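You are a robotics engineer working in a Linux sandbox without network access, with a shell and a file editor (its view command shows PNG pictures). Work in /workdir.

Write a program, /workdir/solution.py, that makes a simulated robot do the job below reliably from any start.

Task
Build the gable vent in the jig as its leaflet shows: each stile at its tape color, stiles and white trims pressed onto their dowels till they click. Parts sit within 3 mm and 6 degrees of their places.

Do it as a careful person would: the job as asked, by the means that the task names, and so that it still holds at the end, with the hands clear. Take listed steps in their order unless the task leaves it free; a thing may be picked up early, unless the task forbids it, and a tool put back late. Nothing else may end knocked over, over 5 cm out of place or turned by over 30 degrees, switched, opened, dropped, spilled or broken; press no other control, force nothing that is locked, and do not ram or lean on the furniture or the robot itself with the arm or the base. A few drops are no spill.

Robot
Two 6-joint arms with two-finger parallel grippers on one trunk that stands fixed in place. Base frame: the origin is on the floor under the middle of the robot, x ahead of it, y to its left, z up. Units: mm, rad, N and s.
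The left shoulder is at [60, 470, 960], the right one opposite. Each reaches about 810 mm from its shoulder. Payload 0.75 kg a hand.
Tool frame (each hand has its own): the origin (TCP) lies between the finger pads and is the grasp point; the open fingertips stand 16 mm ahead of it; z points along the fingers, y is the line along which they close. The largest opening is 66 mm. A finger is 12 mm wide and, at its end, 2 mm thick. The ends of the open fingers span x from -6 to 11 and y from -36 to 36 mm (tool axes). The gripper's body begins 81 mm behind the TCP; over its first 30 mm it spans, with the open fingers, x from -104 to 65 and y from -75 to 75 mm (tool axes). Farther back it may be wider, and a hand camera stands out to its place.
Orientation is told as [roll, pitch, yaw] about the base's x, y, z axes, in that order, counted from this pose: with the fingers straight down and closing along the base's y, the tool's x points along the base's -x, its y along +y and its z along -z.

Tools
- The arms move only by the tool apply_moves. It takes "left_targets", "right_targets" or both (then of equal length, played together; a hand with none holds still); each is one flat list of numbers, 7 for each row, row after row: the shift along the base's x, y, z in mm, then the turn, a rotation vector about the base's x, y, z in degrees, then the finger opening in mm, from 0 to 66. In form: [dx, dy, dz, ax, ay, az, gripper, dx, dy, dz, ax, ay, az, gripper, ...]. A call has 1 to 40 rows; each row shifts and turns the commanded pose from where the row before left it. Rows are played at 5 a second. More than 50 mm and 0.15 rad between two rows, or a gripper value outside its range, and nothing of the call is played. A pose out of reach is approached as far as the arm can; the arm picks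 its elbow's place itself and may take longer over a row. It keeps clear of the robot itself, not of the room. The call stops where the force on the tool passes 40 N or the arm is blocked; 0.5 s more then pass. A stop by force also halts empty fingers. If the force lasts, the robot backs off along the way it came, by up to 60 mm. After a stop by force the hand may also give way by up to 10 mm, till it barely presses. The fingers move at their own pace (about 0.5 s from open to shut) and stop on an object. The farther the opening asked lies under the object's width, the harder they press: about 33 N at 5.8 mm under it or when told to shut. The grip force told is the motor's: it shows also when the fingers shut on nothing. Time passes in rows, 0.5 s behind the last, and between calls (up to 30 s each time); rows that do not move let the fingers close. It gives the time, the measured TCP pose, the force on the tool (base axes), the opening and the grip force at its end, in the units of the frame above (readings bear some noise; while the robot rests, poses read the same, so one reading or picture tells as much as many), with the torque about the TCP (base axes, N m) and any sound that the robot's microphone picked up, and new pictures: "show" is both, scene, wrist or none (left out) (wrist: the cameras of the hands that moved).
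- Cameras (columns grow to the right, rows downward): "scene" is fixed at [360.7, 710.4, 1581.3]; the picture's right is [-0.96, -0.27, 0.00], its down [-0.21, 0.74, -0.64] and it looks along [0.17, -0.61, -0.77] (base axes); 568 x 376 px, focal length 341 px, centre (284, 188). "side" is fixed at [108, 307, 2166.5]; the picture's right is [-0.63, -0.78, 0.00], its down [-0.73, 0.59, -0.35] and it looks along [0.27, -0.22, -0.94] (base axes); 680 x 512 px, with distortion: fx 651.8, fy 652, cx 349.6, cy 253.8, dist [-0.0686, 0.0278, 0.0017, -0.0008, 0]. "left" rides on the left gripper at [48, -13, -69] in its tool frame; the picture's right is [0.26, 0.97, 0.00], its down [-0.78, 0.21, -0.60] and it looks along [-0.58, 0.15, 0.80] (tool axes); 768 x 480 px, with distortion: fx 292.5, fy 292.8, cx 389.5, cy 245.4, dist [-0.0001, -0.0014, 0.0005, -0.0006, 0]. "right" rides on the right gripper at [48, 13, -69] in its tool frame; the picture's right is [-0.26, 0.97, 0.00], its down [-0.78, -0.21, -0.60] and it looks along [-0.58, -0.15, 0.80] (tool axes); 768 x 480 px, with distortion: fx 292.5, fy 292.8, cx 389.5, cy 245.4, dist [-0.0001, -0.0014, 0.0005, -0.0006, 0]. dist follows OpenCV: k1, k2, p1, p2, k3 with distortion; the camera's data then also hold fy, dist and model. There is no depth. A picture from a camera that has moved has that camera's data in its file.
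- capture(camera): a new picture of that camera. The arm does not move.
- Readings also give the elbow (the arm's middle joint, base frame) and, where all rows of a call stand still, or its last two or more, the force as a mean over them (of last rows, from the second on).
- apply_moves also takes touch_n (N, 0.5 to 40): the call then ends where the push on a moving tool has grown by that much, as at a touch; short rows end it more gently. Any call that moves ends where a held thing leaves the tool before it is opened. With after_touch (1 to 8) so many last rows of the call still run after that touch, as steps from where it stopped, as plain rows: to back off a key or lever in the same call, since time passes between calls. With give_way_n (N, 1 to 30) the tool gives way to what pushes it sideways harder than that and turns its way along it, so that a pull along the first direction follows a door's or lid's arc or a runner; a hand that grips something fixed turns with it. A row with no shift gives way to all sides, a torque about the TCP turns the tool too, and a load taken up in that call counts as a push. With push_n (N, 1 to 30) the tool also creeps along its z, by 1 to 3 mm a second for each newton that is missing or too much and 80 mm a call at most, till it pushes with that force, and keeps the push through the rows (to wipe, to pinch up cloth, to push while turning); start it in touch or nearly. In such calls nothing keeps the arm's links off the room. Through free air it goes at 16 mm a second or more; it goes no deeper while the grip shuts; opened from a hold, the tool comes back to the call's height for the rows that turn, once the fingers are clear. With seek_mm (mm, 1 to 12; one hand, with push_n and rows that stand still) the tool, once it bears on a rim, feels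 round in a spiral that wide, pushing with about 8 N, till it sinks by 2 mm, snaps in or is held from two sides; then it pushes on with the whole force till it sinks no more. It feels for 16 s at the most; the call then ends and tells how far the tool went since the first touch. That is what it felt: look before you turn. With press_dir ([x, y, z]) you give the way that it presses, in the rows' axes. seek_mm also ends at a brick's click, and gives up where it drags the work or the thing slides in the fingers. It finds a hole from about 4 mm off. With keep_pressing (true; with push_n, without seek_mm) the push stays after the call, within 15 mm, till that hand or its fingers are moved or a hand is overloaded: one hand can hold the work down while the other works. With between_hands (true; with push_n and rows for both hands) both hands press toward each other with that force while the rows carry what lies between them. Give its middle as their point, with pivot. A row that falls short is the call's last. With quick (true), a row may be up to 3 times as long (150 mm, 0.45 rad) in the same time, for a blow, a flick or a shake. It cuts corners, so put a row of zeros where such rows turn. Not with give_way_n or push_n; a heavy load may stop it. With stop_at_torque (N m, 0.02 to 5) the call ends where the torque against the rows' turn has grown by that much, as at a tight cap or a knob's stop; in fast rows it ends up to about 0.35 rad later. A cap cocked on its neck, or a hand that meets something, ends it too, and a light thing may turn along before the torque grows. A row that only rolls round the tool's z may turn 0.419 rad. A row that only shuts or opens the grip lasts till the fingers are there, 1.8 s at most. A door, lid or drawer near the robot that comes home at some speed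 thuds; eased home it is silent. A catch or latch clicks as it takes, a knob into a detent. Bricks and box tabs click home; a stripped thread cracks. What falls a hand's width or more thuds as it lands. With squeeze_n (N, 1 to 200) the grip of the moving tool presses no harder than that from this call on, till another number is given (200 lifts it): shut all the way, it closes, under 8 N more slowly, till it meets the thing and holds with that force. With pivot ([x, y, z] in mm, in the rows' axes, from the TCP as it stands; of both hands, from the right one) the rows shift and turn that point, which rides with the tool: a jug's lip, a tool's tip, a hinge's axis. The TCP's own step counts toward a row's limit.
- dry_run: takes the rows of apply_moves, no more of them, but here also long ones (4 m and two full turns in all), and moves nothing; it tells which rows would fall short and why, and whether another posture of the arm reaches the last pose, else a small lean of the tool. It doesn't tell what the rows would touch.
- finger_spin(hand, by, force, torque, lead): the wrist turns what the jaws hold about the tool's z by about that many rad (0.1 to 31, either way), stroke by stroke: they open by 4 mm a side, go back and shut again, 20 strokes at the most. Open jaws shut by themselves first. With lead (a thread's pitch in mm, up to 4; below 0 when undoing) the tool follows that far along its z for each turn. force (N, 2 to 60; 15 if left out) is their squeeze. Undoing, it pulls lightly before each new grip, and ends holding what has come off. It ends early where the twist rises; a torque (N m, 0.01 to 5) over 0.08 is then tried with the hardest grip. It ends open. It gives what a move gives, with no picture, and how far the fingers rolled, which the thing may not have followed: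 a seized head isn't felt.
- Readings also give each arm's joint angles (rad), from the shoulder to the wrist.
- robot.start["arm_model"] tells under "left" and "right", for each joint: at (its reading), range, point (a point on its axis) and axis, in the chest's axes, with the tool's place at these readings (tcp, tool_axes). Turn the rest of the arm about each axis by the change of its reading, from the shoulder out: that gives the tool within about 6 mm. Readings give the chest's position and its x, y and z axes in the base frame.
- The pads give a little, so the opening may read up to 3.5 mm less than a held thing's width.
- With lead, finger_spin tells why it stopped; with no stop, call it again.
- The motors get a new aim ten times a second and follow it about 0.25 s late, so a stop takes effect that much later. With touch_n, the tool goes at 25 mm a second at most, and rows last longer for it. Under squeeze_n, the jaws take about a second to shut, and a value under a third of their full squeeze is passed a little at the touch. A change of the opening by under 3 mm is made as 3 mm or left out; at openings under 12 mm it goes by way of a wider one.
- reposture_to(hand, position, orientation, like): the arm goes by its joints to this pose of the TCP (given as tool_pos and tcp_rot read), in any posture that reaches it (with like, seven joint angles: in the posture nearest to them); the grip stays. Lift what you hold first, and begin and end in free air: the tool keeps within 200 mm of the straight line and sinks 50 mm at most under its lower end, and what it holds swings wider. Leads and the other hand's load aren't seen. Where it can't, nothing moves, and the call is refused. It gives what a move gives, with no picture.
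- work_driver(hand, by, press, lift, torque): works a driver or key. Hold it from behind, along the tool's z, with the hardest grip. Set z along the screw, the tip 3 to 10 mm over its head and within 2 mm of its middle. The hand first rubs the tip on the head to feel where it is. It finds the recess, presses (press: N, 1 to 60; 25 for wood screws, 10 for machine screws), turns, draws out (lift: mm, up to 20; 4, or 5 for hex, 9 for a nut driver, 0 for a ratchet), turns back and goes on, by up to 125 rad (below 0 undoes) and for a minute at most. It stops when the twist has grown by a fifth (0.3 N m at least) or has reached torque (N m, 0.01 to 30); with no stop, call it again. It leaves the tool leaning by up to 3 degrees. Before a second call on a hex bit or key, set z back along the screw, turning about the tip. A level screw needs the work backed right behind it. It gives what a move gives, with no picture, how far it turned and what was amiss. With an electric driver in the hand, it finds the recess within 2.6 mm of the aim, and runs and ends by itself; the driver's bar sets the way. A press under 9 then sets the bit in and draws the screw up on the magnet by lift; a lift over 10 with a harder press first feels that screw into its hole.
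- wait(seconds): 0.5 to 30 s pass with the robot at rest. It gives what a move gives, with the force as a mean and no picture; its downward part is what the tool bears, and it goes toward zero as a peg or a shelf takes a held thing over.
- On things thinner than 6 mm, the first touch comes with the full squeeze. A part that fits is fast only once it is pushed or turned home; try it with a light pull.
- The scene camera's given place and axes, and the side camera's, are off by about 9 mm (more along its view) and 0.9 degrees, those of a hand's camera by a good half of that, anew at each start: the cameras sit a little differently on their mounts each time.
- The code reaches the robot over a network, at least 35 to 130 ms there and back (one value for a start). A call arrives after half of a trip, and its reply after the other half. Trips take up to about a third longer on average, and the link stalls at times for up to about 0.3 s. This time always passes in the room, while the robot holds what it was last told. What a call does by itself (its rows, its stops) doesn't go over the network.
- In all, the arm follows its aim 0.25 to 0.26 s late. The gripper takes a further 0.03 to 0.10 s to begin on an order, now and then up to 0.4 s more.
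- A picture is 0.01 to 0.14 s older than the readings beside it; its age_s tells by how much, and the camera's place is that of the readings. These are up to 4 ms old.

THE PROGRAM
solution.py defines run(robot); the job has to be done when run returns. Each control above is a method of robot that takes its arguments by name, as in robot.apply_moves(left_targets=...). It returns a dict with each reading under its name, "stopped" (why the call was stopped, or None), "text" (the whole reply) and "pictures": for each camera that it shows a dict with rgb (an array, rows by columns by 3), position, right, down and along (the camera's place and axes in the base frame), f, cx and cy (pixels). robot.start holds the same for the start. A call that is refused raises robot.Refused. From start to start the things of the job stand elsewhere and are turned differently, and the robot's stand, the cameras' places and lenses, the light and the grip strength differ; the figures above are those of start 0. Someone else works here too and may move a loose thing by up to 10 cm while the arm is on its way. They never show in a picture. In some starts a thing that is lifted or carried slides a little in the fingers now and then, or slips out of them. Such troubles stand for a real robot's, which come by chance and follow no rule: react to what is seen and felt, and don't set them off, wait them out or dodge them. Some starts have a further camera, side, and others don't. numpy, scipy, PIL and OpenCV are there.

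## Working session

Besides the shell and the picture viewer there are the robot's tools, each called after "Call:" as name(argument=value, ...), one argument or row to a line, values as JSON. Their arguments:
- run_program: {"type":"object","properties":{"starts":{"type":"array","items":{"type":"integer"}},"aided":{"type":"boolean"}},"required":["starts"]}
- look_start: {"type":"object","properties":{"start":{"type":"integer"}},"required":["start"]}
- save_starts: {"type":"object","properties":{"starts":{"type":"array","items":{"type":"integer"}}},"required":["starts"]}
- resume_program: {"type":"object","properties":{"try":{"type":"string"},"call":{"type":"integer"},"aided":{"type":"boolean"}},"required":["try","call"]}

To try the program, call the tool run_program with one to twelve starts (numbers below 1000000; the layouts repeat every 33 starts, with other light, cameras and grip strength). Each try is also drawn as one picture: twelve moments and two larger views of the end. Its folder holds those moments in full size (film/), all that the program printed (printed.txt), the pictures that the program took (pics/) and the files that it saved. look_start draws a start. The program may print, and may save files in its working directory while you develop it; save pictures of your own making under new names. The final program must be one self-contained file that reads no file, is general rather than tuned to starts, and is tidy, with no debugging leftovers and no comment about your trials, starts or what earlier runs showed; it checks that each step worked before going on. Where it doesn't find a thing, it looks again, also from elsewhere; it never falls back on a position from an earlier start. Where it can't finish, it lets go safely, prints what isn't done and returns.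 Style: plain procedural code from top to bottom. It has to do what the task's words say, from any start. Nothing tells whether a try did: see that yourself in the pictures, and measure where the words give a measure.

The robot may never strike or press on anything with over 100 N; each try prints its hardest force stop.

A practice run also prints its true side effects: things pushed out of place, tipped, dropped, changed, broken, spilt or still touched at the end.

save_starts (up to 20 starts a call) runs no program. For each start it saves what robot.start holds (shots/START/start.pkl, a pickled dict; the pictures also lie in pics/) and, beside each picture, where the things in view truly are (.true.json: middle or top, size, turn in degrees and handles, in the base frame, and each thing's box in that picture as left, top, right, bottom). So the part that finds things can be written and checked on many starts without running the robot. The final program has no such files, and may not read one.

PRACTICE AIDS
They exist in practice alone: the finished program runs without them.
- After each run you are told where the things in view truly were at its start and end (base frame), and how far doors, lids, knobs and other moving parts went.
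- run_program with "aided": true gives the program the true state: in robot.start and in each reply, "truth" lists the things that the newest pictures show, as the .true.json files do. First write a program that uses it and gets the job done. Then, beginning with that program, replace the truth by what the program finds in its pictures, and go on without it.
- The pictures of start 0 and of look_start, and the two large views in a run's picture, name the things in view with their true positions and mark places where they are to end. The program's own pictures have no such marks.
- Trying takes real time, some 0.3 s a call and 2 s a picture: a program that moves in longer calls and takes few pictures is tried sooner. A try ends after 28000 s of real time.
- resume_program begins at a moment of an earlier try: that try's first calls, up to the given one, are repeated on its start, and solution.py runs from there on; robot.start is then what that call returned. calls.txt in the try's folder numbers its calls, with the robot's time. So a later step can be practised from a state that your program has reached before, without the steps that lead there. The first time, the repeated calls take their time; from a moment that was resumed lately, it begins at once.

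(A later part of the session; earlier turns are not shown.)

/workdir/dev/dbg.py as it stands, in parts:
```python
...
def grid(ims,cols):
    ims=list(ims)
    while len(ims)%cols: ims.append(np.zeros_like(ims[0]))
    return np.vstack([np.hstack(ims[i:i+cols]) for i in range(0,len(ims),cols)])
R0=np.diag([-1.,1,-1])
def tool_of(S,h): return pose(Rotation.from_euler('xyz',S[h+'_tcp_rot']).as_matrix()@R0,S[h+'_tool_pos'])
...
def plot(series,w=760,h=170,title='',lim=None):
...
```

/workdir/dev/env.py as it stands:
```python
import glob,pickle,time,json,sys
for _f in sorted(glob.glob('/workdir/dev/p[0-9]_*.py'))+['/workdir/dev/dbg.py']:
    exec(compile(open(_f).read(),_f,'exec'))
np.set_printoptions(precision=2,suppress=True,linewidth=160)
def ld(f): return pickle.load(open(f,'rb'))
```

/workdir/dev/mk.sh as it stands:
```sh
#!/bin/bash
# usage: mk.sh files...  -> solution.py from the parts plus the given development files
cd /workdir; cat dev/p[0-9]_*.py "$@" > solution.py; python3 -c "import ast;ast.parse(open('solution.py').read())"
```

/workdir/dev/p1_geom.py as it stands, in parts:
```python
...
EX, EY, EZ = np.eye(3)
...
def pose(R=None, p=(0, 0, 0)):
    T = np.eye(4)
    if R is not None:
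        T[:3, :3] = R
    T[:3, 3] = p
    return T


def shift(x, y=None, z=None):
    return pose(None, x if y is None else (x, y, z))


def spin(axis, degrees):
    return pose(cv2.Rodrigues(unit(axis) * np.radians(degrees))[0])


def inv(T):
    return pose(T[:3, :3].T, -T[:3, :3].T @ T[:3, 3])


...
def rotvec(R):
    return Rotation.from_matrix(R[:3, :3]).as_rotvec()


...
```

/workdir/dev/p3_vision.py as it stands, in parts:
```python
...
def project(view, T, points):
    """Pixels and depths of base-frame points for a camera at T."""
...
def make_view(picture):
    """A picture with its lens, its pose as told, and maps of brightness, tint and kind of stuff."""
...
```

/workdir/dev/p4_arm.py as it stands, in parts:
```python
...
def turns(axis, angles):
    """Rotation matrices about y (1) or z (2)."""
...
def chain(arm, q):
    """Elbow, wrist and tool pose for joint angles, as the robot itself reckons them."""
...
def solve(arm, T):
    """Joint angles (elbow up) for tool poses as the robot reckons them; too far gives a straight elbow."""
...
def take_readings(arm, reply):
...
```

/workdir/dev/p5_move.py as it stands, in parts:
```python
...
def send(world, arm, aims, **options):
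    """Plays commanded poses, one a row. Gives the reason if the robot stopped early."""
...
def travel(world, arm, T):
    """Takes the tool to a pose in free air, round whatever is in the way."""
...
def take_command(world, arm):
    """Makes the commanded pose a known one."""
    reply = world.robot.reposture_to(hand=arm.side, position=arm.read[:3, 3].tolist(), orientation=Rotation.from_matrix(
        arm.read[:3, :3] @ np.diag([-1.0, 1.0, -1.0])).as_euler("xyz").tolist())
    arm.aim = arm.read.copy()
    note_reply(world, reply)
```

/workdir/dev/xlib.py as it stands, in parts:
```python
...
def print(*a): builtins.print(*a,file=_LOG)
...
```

```bash
cd /workdir; cat > tmp/t11.py <<'E'
exec(open('dev/env.py').read())
import re,ast
w=ld('runs/010_start7/world.pkl')
def parse(t):
    d={}; rest=[]
    for l in t.split('\n'):
        k,_,v=l.partition(': ')
        try: d[k]=ast.literal_eval(v)
        except Exception: rest.append(l)
    return d,rest
print(parse(w.texts[13])[1], parse(w.texts[12])[1])
for i in (11,12,13): print(parse(w.texts[i])[0]['right_joint angles'])
a=w.arms[0]; D=[];P=[];C=[]
for t in w.texts[14:150]:
    d,_=parse(t); take_readings(a,d)
    c=np.delete(d['left_joint angles'],2)*[-1,1,1,-1,1,-1]
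    D.append(1000*(solve(a,a.read)-c)); T=chain(a,c)[2]; P.append(np.r_[a.read[:3,3]-T[:3,3],1000*rotvec(a.read@inv(T))]); C.append(c)
print(np.std(D,0),np.mean(D,0),np.std(P,0),np.mean(P,0))
L=w.log
for i in range(28,44):
    print((1000*(L[i][4]-L[i-1][4])).round(1),(1000*(C[i-14]-C[i-15])).round(0),(1000*(L[i][4]-C[i-14])).round(0))
E
python3 tmp/t11.py
```

```text
["right hand out of reach, approached as far as the arm can: row 20 (row 20: the arm would meet the robot's body; short by 5.0 mm and 0.122 rad)"] []
[1.114, 0.438, 0.0, 1.546, -0.386, 0.817, 0.981]
[0.794, 0.41, 0.0, 2.262, 2.698, 0.616, -1.11]
[1.025, 0.375, 0.0, 1.976, 0.873, 0.698, -1.119]
[0.64 0.81 1.07 0.89 1.18 0.94] [-0.15 -1.24  1.55  0.97  0.02 -1.38] [0.27 0.29 0.35 0.84 1.08 1.01] [-0.36  0.25  0.09  0.91  0.28  0.62]
[ 12.3  20.6  25.  -10.6 -10.7  20.9] [  2.   0.  21. -10. -19.  23.] [  6. -11.   1.  -7.   1.   1.]
[  0.  -20.3 -23.3   6.2  11.8 -17. ] [ 2.  0. -9.  0. 12. -7.] [  4. -32. -13.  -1.   0.  -9.]
[  0.7 -13.   29.3   1.3  -7.9  10.2] [ 0. -7. 19.  3. -9. -2.] [  4. -38.  -3.  -2.   2.   3.]
[  1.7  -1.5 -22.6  -6.8   8.3   4.5] [ 1. -2. -3. -7.  7.  5.] [  5. -37. -22.  -2.   3.   3.]
[-11.   20.3  -3.9   8.4  -5.   -0. ] [ 0.  0. -7.  7. -3.  6.] [ -6. -17. -19.  -1.   1.  -3.]
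[ -0.4   2.6  17.6  -6.3   5.7 -14.3] [ -1.   0.   0.  -1.   5. -13.] [ -5. -14.  -2.  -6.   2.  -5.]
[ 10.5 -21.1   6.4  -1.4  -9.9  13.3] [  1.   0.  15.  -2. -14.   7.] [  4. -35. -10.  -5.   6.   2.]
[-11.3   0.  -26.7   6.7  12.9  -9.6] [ -1.   0. -17.   2.  14.  -5.] [ -6. -35. -20.  -1.   5.  -3.]
[10.4 -0.2 21.6 -4.8 -8.6 12.4] [ 0.  0.  5. -2. -7. 12.] [  4. -35.  -3.  -3.   3.  -3.]
[ -9.7  39.  -44.7   8.9  15.2 -24. ] [  0.  12. -24.   5.   9. -19.] [ -6.  -8. -24.   1.   9.  -7.]
[-2.3  5.5 -6.1 -0.   2.4  0. ] [ -2.   7. -13.   2.  12.   0.] [ -6. -10. -17.  -1.  -0.  -7.]
[  0.   -0.   20.5  -4.8 -11.6   0. ] [  0.   0.  16.  -4. -19.   0.] [ -6. -10. -13.  -2.   7.  -7.]
[  0.  -21.4 -22.7   6.3  12.3  10.1] [  0.   0. -10.   4.  12.   4.] [ -6. -31. -25.   0.   7.  -1.]
[  0.   -1.   16.   -5.2  -6.7 -10.8] [ 0.  0.  0.  0.  2. -6.] [ -6. -32.  -9.  -5.  -1.  -6.]
[ 0.  -0.7  2.8 -2.  -3.4 11.7] [-2.  0.  0.  0. -4.  0.] [ -4. -33.  -6.  -7.  -1.   6.]
[11.5 -3.3  3.5 -1.2  0.   3.2] [2. 0. 0. 0. 4. 4.] [  6. -36.  -3.  -8.  -5.   5.]
```

```bash
cd /workdir; cat dev/exp5.py | head -40; cat > dev/x2.py <<'E'
def main(world):
    arm=world.arms[0]
    for a in world.arms: take_command(world,a)
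    T0=shift(500,100,860)@spin(EX,-30)@spin(EZ,90)@spin(EY,180)
    travel(world,arm,T0); world.rec=[]
    def step(d,n,tag):
        a0=solve(arm,arm.aim)
        send(world,arm,chain(arm,a0+np.arange(1,n+1)[:,None]/n*d)[2]); world.rec.append((tag,solve(arm,arm.aim),arm.q.copy(),arm.force))
    for j in (2,4,5):
        d=np.zeros(6); d[j]=0.002 if j>2 else 0.004
        for s in [1]*8+[-1]*14+[1]*6: step(s*d,1,f'stair{j}')
    for k in range(8): step(np.zeros(6),1,'zero')
    rng=np.random.default_rng(0)
    for n in (1,4):
        for k in range(16):
            step((-1)**k*np.array([14,28,22,8,7,12])/1000*np.array([1,1,-1,1,1,-1]),n,f'jump{n}')
            if k%4==3: step(np.zeros(6),1,f'jump{n}')
E
dev/mk.sh dev/xlib.py dev/x2.py
```

```text
def run(robot):
    upd(robot.start)
    h='left'
    print(robot.dry_run(left_targets=[0,0,-10,0,0,0,66])['text'])
    log=[]
    p,R=pose(h); C=[p.copy(),R.copy()]
    def mv(rows,tag,**kw):
        for r in rows:
            C[0]=C[0]+r[:3]; C[1]=Rot.from_rotvec(np.radians(r[3:6])).as_matrix()@C[1]
        r=upd(robot.apply_moves(left_targets=[float(x) for row in rows for x in row],**kw))
        log.append(dict(tag=tag,cp=C[0].copy(),cR=C[1].copy(),S=dict(S),stopped=r['stopped']))
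    def to(p,R,tag):
        d=np.array(p)-C[0]; rv=np.degrees(Rot.from_matrix(R@C[1].T).as_rotvec())
        n=int(max(1,np.ceil(np.linalg.norm(d)/40),np.ceil(np.linalg.norm(rv)/7)))
        mv([np.r_[d/n,rv/n,66]]*n,tag)
    mv([np.r_[np.zeros(6),66]],'start')
    for P,Rr in (([480,120,880],D(-25,0,-90+90)),([400,330,880],D(0,0,0))):
        to(P,Rr,'go')
        for k in range(2): mv([np.r_[np.zeros(6),66]]*3,'rest')
        for ax in range(3):
            for sg,n in ((1,8),(-1,16),(1,8)):
                for i in range(n):
                    r=np.r_[np.zeros(6),66]; r[ax]=sg*(1.5 if ax<2 else 2.5); mv([r],f'ax{ax}')
        for ax in (3,4,5):
            for sg,n in ((1,4),(-1,8),(1,4)):
                for i in range(n):
                    r=np.r_[np.zeros(6),66]; r[ax]=sg*0.7; mv([r],f'ax{ax}')
    rng=np.random.default_rng(0)
    for i in range(60):
        while True:
            p=np.array([rng.uniform(330,620),rng.uniform(0,450),rng.uniform(860,920)])
            R=D(rng.uniform(-35,10),rng.uniform(-35,10),rng.uniform(-90,30))
            if ok(ik(h,p,R)): break
        to(p,R,'rand')
        for k in range(2): mv([np.r_[rng.uniform(-8,8,3),rng.uniform(-2,2,3),66]],'small')
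    pickle.dump(log,open('log.pkl','wb'))
```

Call:
run_program(
  starts=[7],
  aided=true,
)

```text
start 7: the program ran to its end; ended at 120 s after 135 calls; force stops 0; side effects: none; picture: runs/011_start7/film.png
truly, at the start (base frame, mm): end board middle [481.0, -238.0, 773.0], turned -91.0 degrees; end board middle [515.0, -239.0, 773.0], turned -91.0 degrees; cedar slat middle [311.0, -236.0, 770.0], turned -91.0 degrees; cedar slat middle [345.0, -236.0, 770.0], turned -91.0 degrees; cedar slat middle [379.0, -237.0, 770.0], turned -91.0 degrees; cedar slat middle [413.0, -237.0, 770.0], turned -91.0 degrees; cedar slat middle [447.0, -238.0, 770.0], turned -91.0 degrees; blue taped stile middle [426.0, 241.0, 767.0], turned 0.0 degrees; green taped stile middle [508.0, 288.0, 767.0], turned 2.0 degrees; long trim middle [401.0, 371.0, 749.0], turned -4.0 degrees; long trim middle [568.0, 501.0, 749.0], turned -8.0 degrees; short trim middle [432.0, -420.0, 749.0], turned 176.0 degrees; short trim middle [615.0, -391.0, 749.0], turned -1.0 degrees; slat rack middle [413.0, -237.0, 750.0], turned -91.0 degrees; screen frame middle [430.0, 30.0, 753.0], turned -90.0 degrees; gable vent leaflet middle [698.0, -88.0, 873.0], turned -96.0 degrees
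truly, at the end (base frame, mm): end board middle [481.0, -238.0, 773.0], turned -91.0 degrees; end board middle [515.0, -239.0, 773.0], turned -91.0 degrees; cedar slat middle [311.0, -236.0, 770.0], turned -91.0 degrees; cedar slat middle [345.0, -236.0, 770.0], turned -91.0 degrees; cedar slat middle [379.0, -237.0, 770.0], turned -91.0 degrees; cedar slat middle [413.0, -237.0, 770.0], turned -91.0 degrees; cedar slat middle [447.0, -238.0, 770.0], turned -91.0 degrees; blue taped stile middle [426.0, 241.0, 767.0], turned 0.0 degrees; green taped stile middle [508.0, 288.0, 767.0], turned 2.0 degrees; long trim middle [401.0, 371.0, 749.0], turned -4.0 degrees; long trim middle [568.0, 501.0, 749.0], turned -8.0 degrees; short trim middle [432.0, -420.0, 749.0], turned 176.0 degrees; short trim middle [615.0, -391.0, 749.0], turned -1.0 degrees; screen frame middle [430.0, 30.0, 753.0], turned -90.0 degrees; slat rack middle [413.0, -237.0, 750.0], turned -91.0 degrees; gable vent leaflet middle [698.0, -88.0, 873.0], turned -96.0 degrees
```

```bash
cd /workdir; python3 - <<'E'
exec(open('dev/env.py').read())
w=ld(sorted(glob.glob('runs/*/world.pkl'))[-1]); R=w.rec
A=1000*np.array([r[1] for r in R]); Q=1000*np.array([r[2] for r in R]); ims=[]
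for j in range(6): ims.append(plot([A[:,j]-A[0,j],Q[:,j]-A[0,j]],w=1300,h=150,title=f'joint {j}'))
cv2.imwrite('tmp/a.png',grid(ims,1))
E
```

```text
(no output)
```

View /workdir/tmp/a.png

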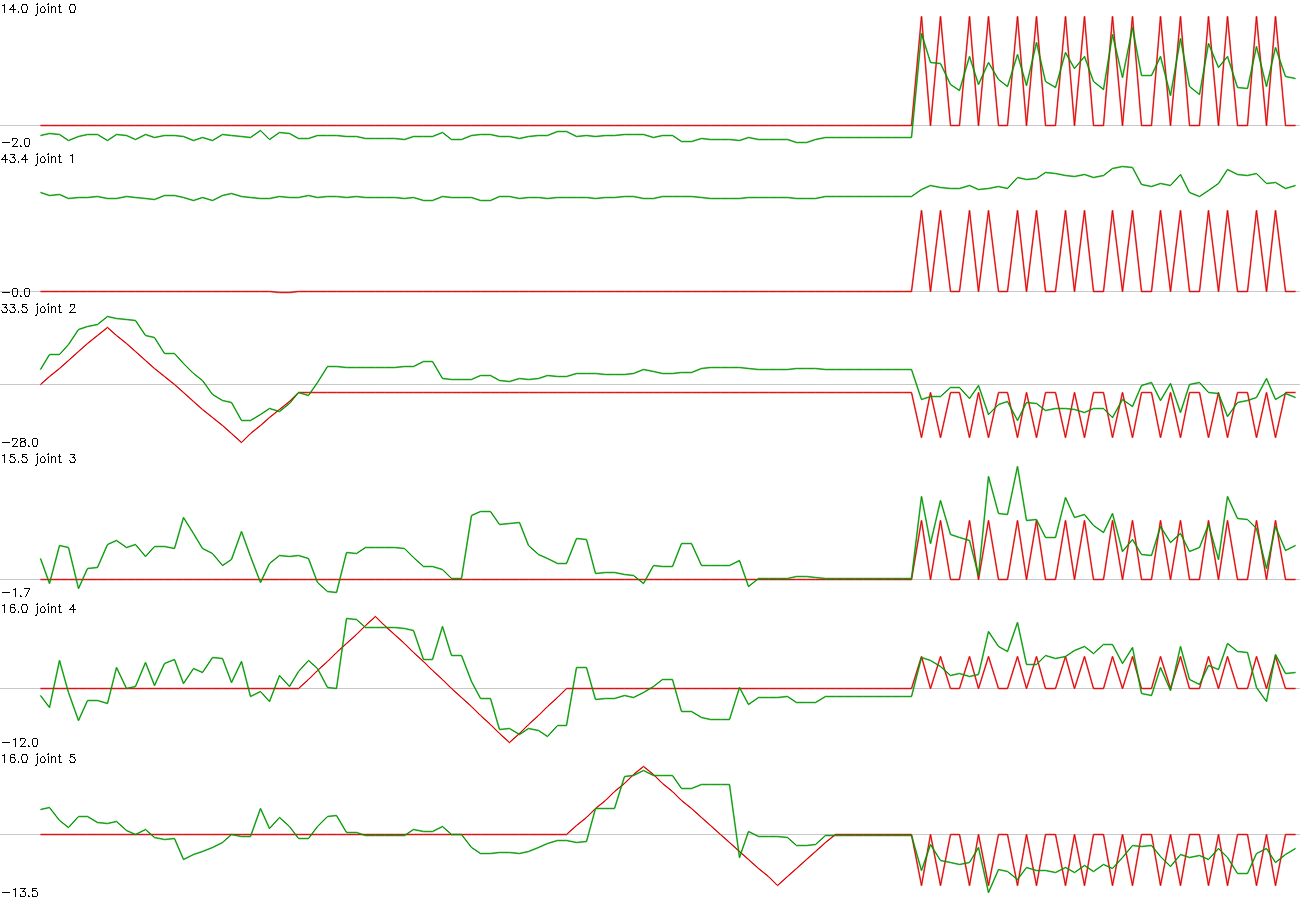

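```bash
cd /workdir; python3 - <<'E'
exec(open('dev/env.py').read())
w=ld(sorted(glob.glob('runs/*/world.pkl'))[-1]); R=w.rec[:92]; a=w.arms[0]
A=chain(a,np.array([r[1] for r in R]))[2]; Q=chain(a,np.array([r[2] for r in R]))[2]; ims=[]
for j in range(3): ims.append(plot([A[:,j,3]-A[0,j,3],Q[:,j,3]-Q[0,j,3]],w=650,h=150,title=f'pos {j}'))
RA=1000*np.array([rotvec(T@inv(A[0])) for T in A]); RQ=1000*np.array([rotvec(T@inv(Q[0])) for T in Q])
for j in range(3): ims.append(plot([RA[:,j],RQ[:,j]],w=650,h=150,title=f'rot {j}'))
L=ld('runs/008_start2/log.pkl')[4:150]
P=np.array([l['S']['left_tool_pos'] for l in L]); C=np.array([l['cp'] for l in L])
RQ=1000*np.array([rotvec(tool_of(l['S'],'left')@inv(tool_of(L[0]['S'],'left'))) for l in L]); RA=1000*np.array([rotvec(l['cR']@L[0]['cR'].T) for l in L])
b=[plot([C[:,j]-C[0,j],P[:,j]-P[0,j]],w=650,h=150,title=f'old pos {j}') for j in range(3)]+[plot([RA[:,j],RQ[:,j]],w=650,h=150,title=f'old rot {j}') for j in range(3)]
cv2.imwrite('tmp/a.png',np.hstack([grid(ims,1),grid(b,1)]))
E
```

```text
(no output)
```

View /workdir/tmp/a.png

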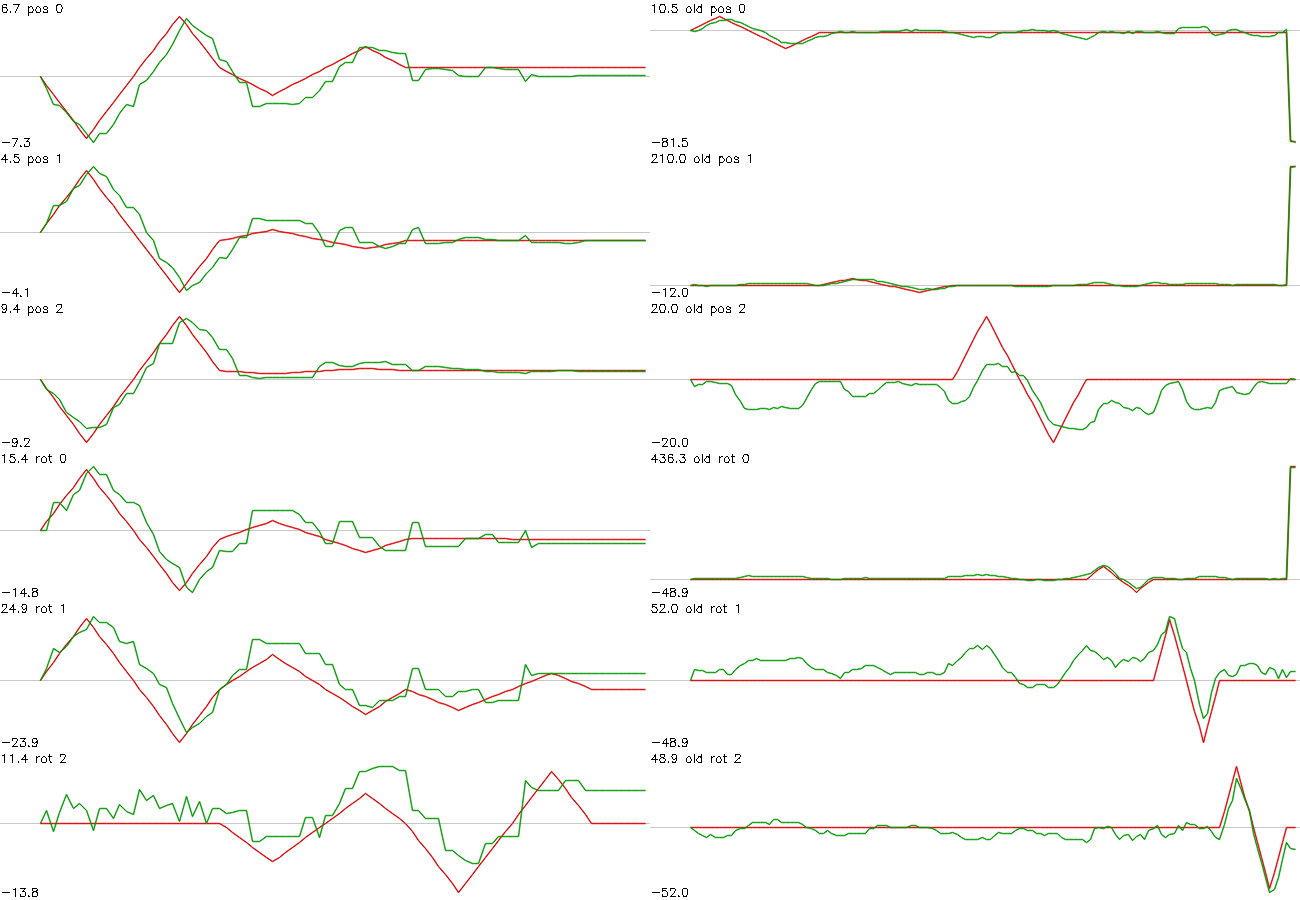

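```bash
cd /workdir; cat > tmp/t12.py <<'E'
exec(open('dev/env.py').read())
def moments(arm,q):
    e,w,T=chain(arm,q); z=T[:3,2]
    A=turns(2,q[0]); ax=A[:,1]
    F=A@turns(1,q[1]+q[2]); roll=F[:,2]; pitch=(F@turns(2,q[3]))[:,1]
    m=lambda a,r:a@np.cross(r,-EZ)
    return [[1.], [m(ax,e-arm.shoulder)/300,m(ax,w-e)/300,m(ax,z),1],[m(ax,w-e)/300,m(ax,z),1],[m(roll,z),m(roll,T[:3,0]),1],[m(pitch,z),m(pitch,T[:3,0]),1],[m(z,T[:3,0]),1]]
arm=Bag(side='left',shoulder=np.array([60,470,960.]))
for s in (2,12):
    L=ld(f'runs/008_start{s}/log.pkl'); rows=[]; prev=None
    Q=np.array([solve(arm,tool_of(l['S'],'left')) for l in L])
    for l,q,qp in zip(L[1:],Q[1:],Q):
        if l['tag']!='rand': continue
        C=pose(l['cR'],l['cp']+[0,0,12]); rows.append((q,solve(arm,C)-q,np.sign(q-qp),np.abs(q-qp)))
    for j in range(6):
        R=[r for r in rows if r[3][j]>0.05 and abs(r[1]).max()<0.1]
        A=np.array([moments(arm,r[0])[j]+[r[2][j]] for r in R]); b=np.array([1000*r[1][j] for r in R])
        x=np.linalg.lstsq(A,b,rcond=None)[0]; print(s,j,len(R),x.round(1),np.std(b-A@x).round(1),np.std(b).round(1))
E
python3 tmp/t12.py
```

```text
2 0 52 [-8.7  2.2] 5.5 5.9
2 1 55 [-20.9  77.6  16.7 -71.5   7.2] 13.5 15.9
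2 2 59 [-98.3 -26.7  71.2   7.3] 23.6 26.9
2 3 54 [13.8 -5.5 23.1  3.8] 12.4 13.1
2 4 55 [ 24.8 -66.  -34.8  -0.1] 19.6 26.2
2 5 57 [  1.3 -21.7   4.7] 18.1 18.7
12 0 53 [-6.6  2. ] 4.2 4.7
12 1 54 [-13.9  66.5  11.7 -66.9   8.3] 11.5 15.1
12 2 58 [-97.  -27.2  69.9   5.3] 21.3 24.3
12 3 55 [15.7 -8.6 22.   3.7] 11.8 13.1
12 4 55 [ 26.5 -57.1 -25.3  -0.8] 18.0 23.9
12 5 57 [ -3.4 -15.9   1.4] 15.9 15.9
```

```bash
cd /workdir; python3 - <<'E'
s=open('tmp/t12.py').read()
s=s[:s.index('for s in (2,12)')]+'''
for s in (2,12):
    L=ld(f'runs/008_start{s}/log.pkl')
    Q=np.array([solve(arm,tool_of(l['S'],'left')) for l in L]); fix=L[0]['cR'].T@R0
    def go(off,show=False):
        rows=[]; out=[]
        for l,q,qp in zip(L[1:],Q[1:],Q):
            if l['tag']!='rand' or q[2]<0.5 or q[4]<0.3: continue
            C=pose(l['cR']@fix,l['cp']+off); rows.append((q,solve(arm,C)-q,np.sign(q-qp),np.abs(q-qp)))
        for j in range(6):
            R=[r for r in rows if r[3][j]>0.05]
            A=np.array([moments(arm,r[0])[j][:-1]+[r[2][j]] for r in R]); b=np.array([1000*r[1][j] for r in R])
            x=np.linalg.lstsq(A,b,rcond=None)[0]; out+=list(b-A@x)
            if show: print(s,j,len(R),x.round(1),np.std(b-A@x).round(1),np.std(b).round(1),np.mean(b).round(1))
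        return np.array(out)
    r=least_squares(go,[0,0,12.]); print(r.x); go(r.x,True)
'''
exec(s)
w=ld('runs/010_start7/world.pkl')
for l in w.log[:14]: print(l[0],l[3].round(2),(1000*(l[4]-l[3])).round(0),l[5])
E
```

```text
[ 0.93  0.37 13.01]
2 0 52 [3.7] 3.8 5.4 1.8
2 1 55 [-10.2  -9.7  -0.6   9.8] 8.1 11.4 -14.2
2 2 59 [-14.5   0.4  10.2] 10.3 15.1 -14.1
2 3 54 [-2.  -1.2  4.7] 5.4 7.4 0.3
2 4 55 [-6.1 -5.7  3.9] 6.6 8.3 3.3
2 5 57 [-7.   7.3] 7.0 9.6 -3.3
[ 1.3  -0.21 10.88]
12 0 53 [2.9] 3.0 4.3 1.4
12 1 54 [ -4.  -10.2  -1.1  10.3] 6.1 11.1 -11.2
12 2 58 [-15.5  -4.    9.1] 9.3 13.6 -15.4
12 3 55 [ 5.1 -4.1  4.9] 4.5 6.3 2.8
12 4 55 [ 1.5 -5.9  3.2] 6.6 7.7 3.6
12 5 57 [-3.4  4.4] 5.0 6.4 -1.8
right [ 0.25 -0.24  1.85  0.    1.51 -0.  ] [ -1. -25.  -6.   2.  -6.  -1.] [-1. -1. -1.  1.  1. -1.]
left [-0.72  0.25  1.6  -0.32  0.99 -0.84] [  5. -31.   6.  -9.  -9.   9.] [ 1. -1.  1. -1. -1.  1.]
left [-0.49  0.15  2.32 -1.83  0.57 -0.62] [  2. -24.  -1.  -1.  -0.  -3.] [ 1. -1.  1. -1. -1.  1.]
left [-1.07  0.25  1.82  0.37  0.72 -0.97] [ -4.  -5. -16.   9.  -7.  -2.] [-1.  1. -1.  1.  1. -1.]
left [-0.72  0.28  2.09 -1.4   0.22 -2.23] [  6.  -9.  -4.  33.  -0. -37.] [ 1.  1.  1. -1. -1. -1.]
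left [-0.62  0.3   2.45 -2.53  0.73  1.06] [ 2. -3. -1.  1.  6.  3.] [ 1.  1.  1. -1.  1.  1.]
left [-1.02  0.79  0.92  0.23  1.43  0.22] [ -6.  -8. -21.   7.   2.  -5.] [-1.  1. -1.  1.  1. -1.]
left [-1.18  0.18  1.98  0.87  0.68  1.09] [-11. -25.  -5.   9.   2.  -1.] [-1. -1.  1.  1. -1.  1.]
left [-0.26 -0.26  1.85  0.01  1.5  -0.01] [  6. -17. -16.  -3.   1.  -3.] [ 1. -1. -1. -1.  1. -1.]
right [0.82 0.36 1.44 0.28 1.   0.97] [  1.  -1. -27.   5.  -2.   4.] [ 1.  1. -1.  1. -1.  1.]
right [0.66 0.27 2.15 1.91 0.47 0.66] [-10. -30.  -0.  -1.  -1.   1.] [-1. -1.  1.  1. -1. -1.]
right [ 1.11  0.44  1.55 -0.39  0.81  0.98] [  8.  -5. -22.  -9.   4.   4.] [ 1.  1. -1. -1.  1.  1.]
right [ 0.8   0.41  2.26  2.7   0.61 -1.11] [ -9. -28.   7.  -2.   9.  -3.] [-1. -1.  1.  1. -1. -1.]
right [ 1.02  0.37  1.98  0.88  0.7  -1.12] [  207.   -33.  -254. -1712.    72.   -14.] [ 1. -1. -1. -1.  1. -1.]
```

```bash
cd /workdir; python3 - <<'E'
exec(open('dev/env.py').read())
for s in (0,4,8):
  d=ld(f'shots/{s}/start.pkl'); ims=[]
  for cam in('side','scene'):
    v=make_view(d['pictures'][cam]); im=cv2.convertScaleAbs(v.rgb[:,:,::-1],alpha=2.2)
    for z,c in((740,(0,0,255)),(830,(0,255,0))):
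      for x in (140,200):
        P=project(v,v.T,np.array([(x,y,z) for y in np.linspace(-650,650,27)],float))[0]
        for p in P: cv2.circle(im,(int(p[0]),int(p[1])),2 if x==140 else 1,c,-1)
    ims.append(cv2.resize(im,(int(im.shape[1]*480/im.shape[0]),480)))
  cv2.imwrite(f'tmp/b{s}.png',np.hstack(ims))
ims=[cv2.imread(f'tmp/b{s}.png') for s in(0,4)]
w=min(i.shape[1] for i in ims); cv2.imwrite('tmp/a.png',np.vstack([i[:,:w] for i in ims]))
E
```

```text
(no output)
```

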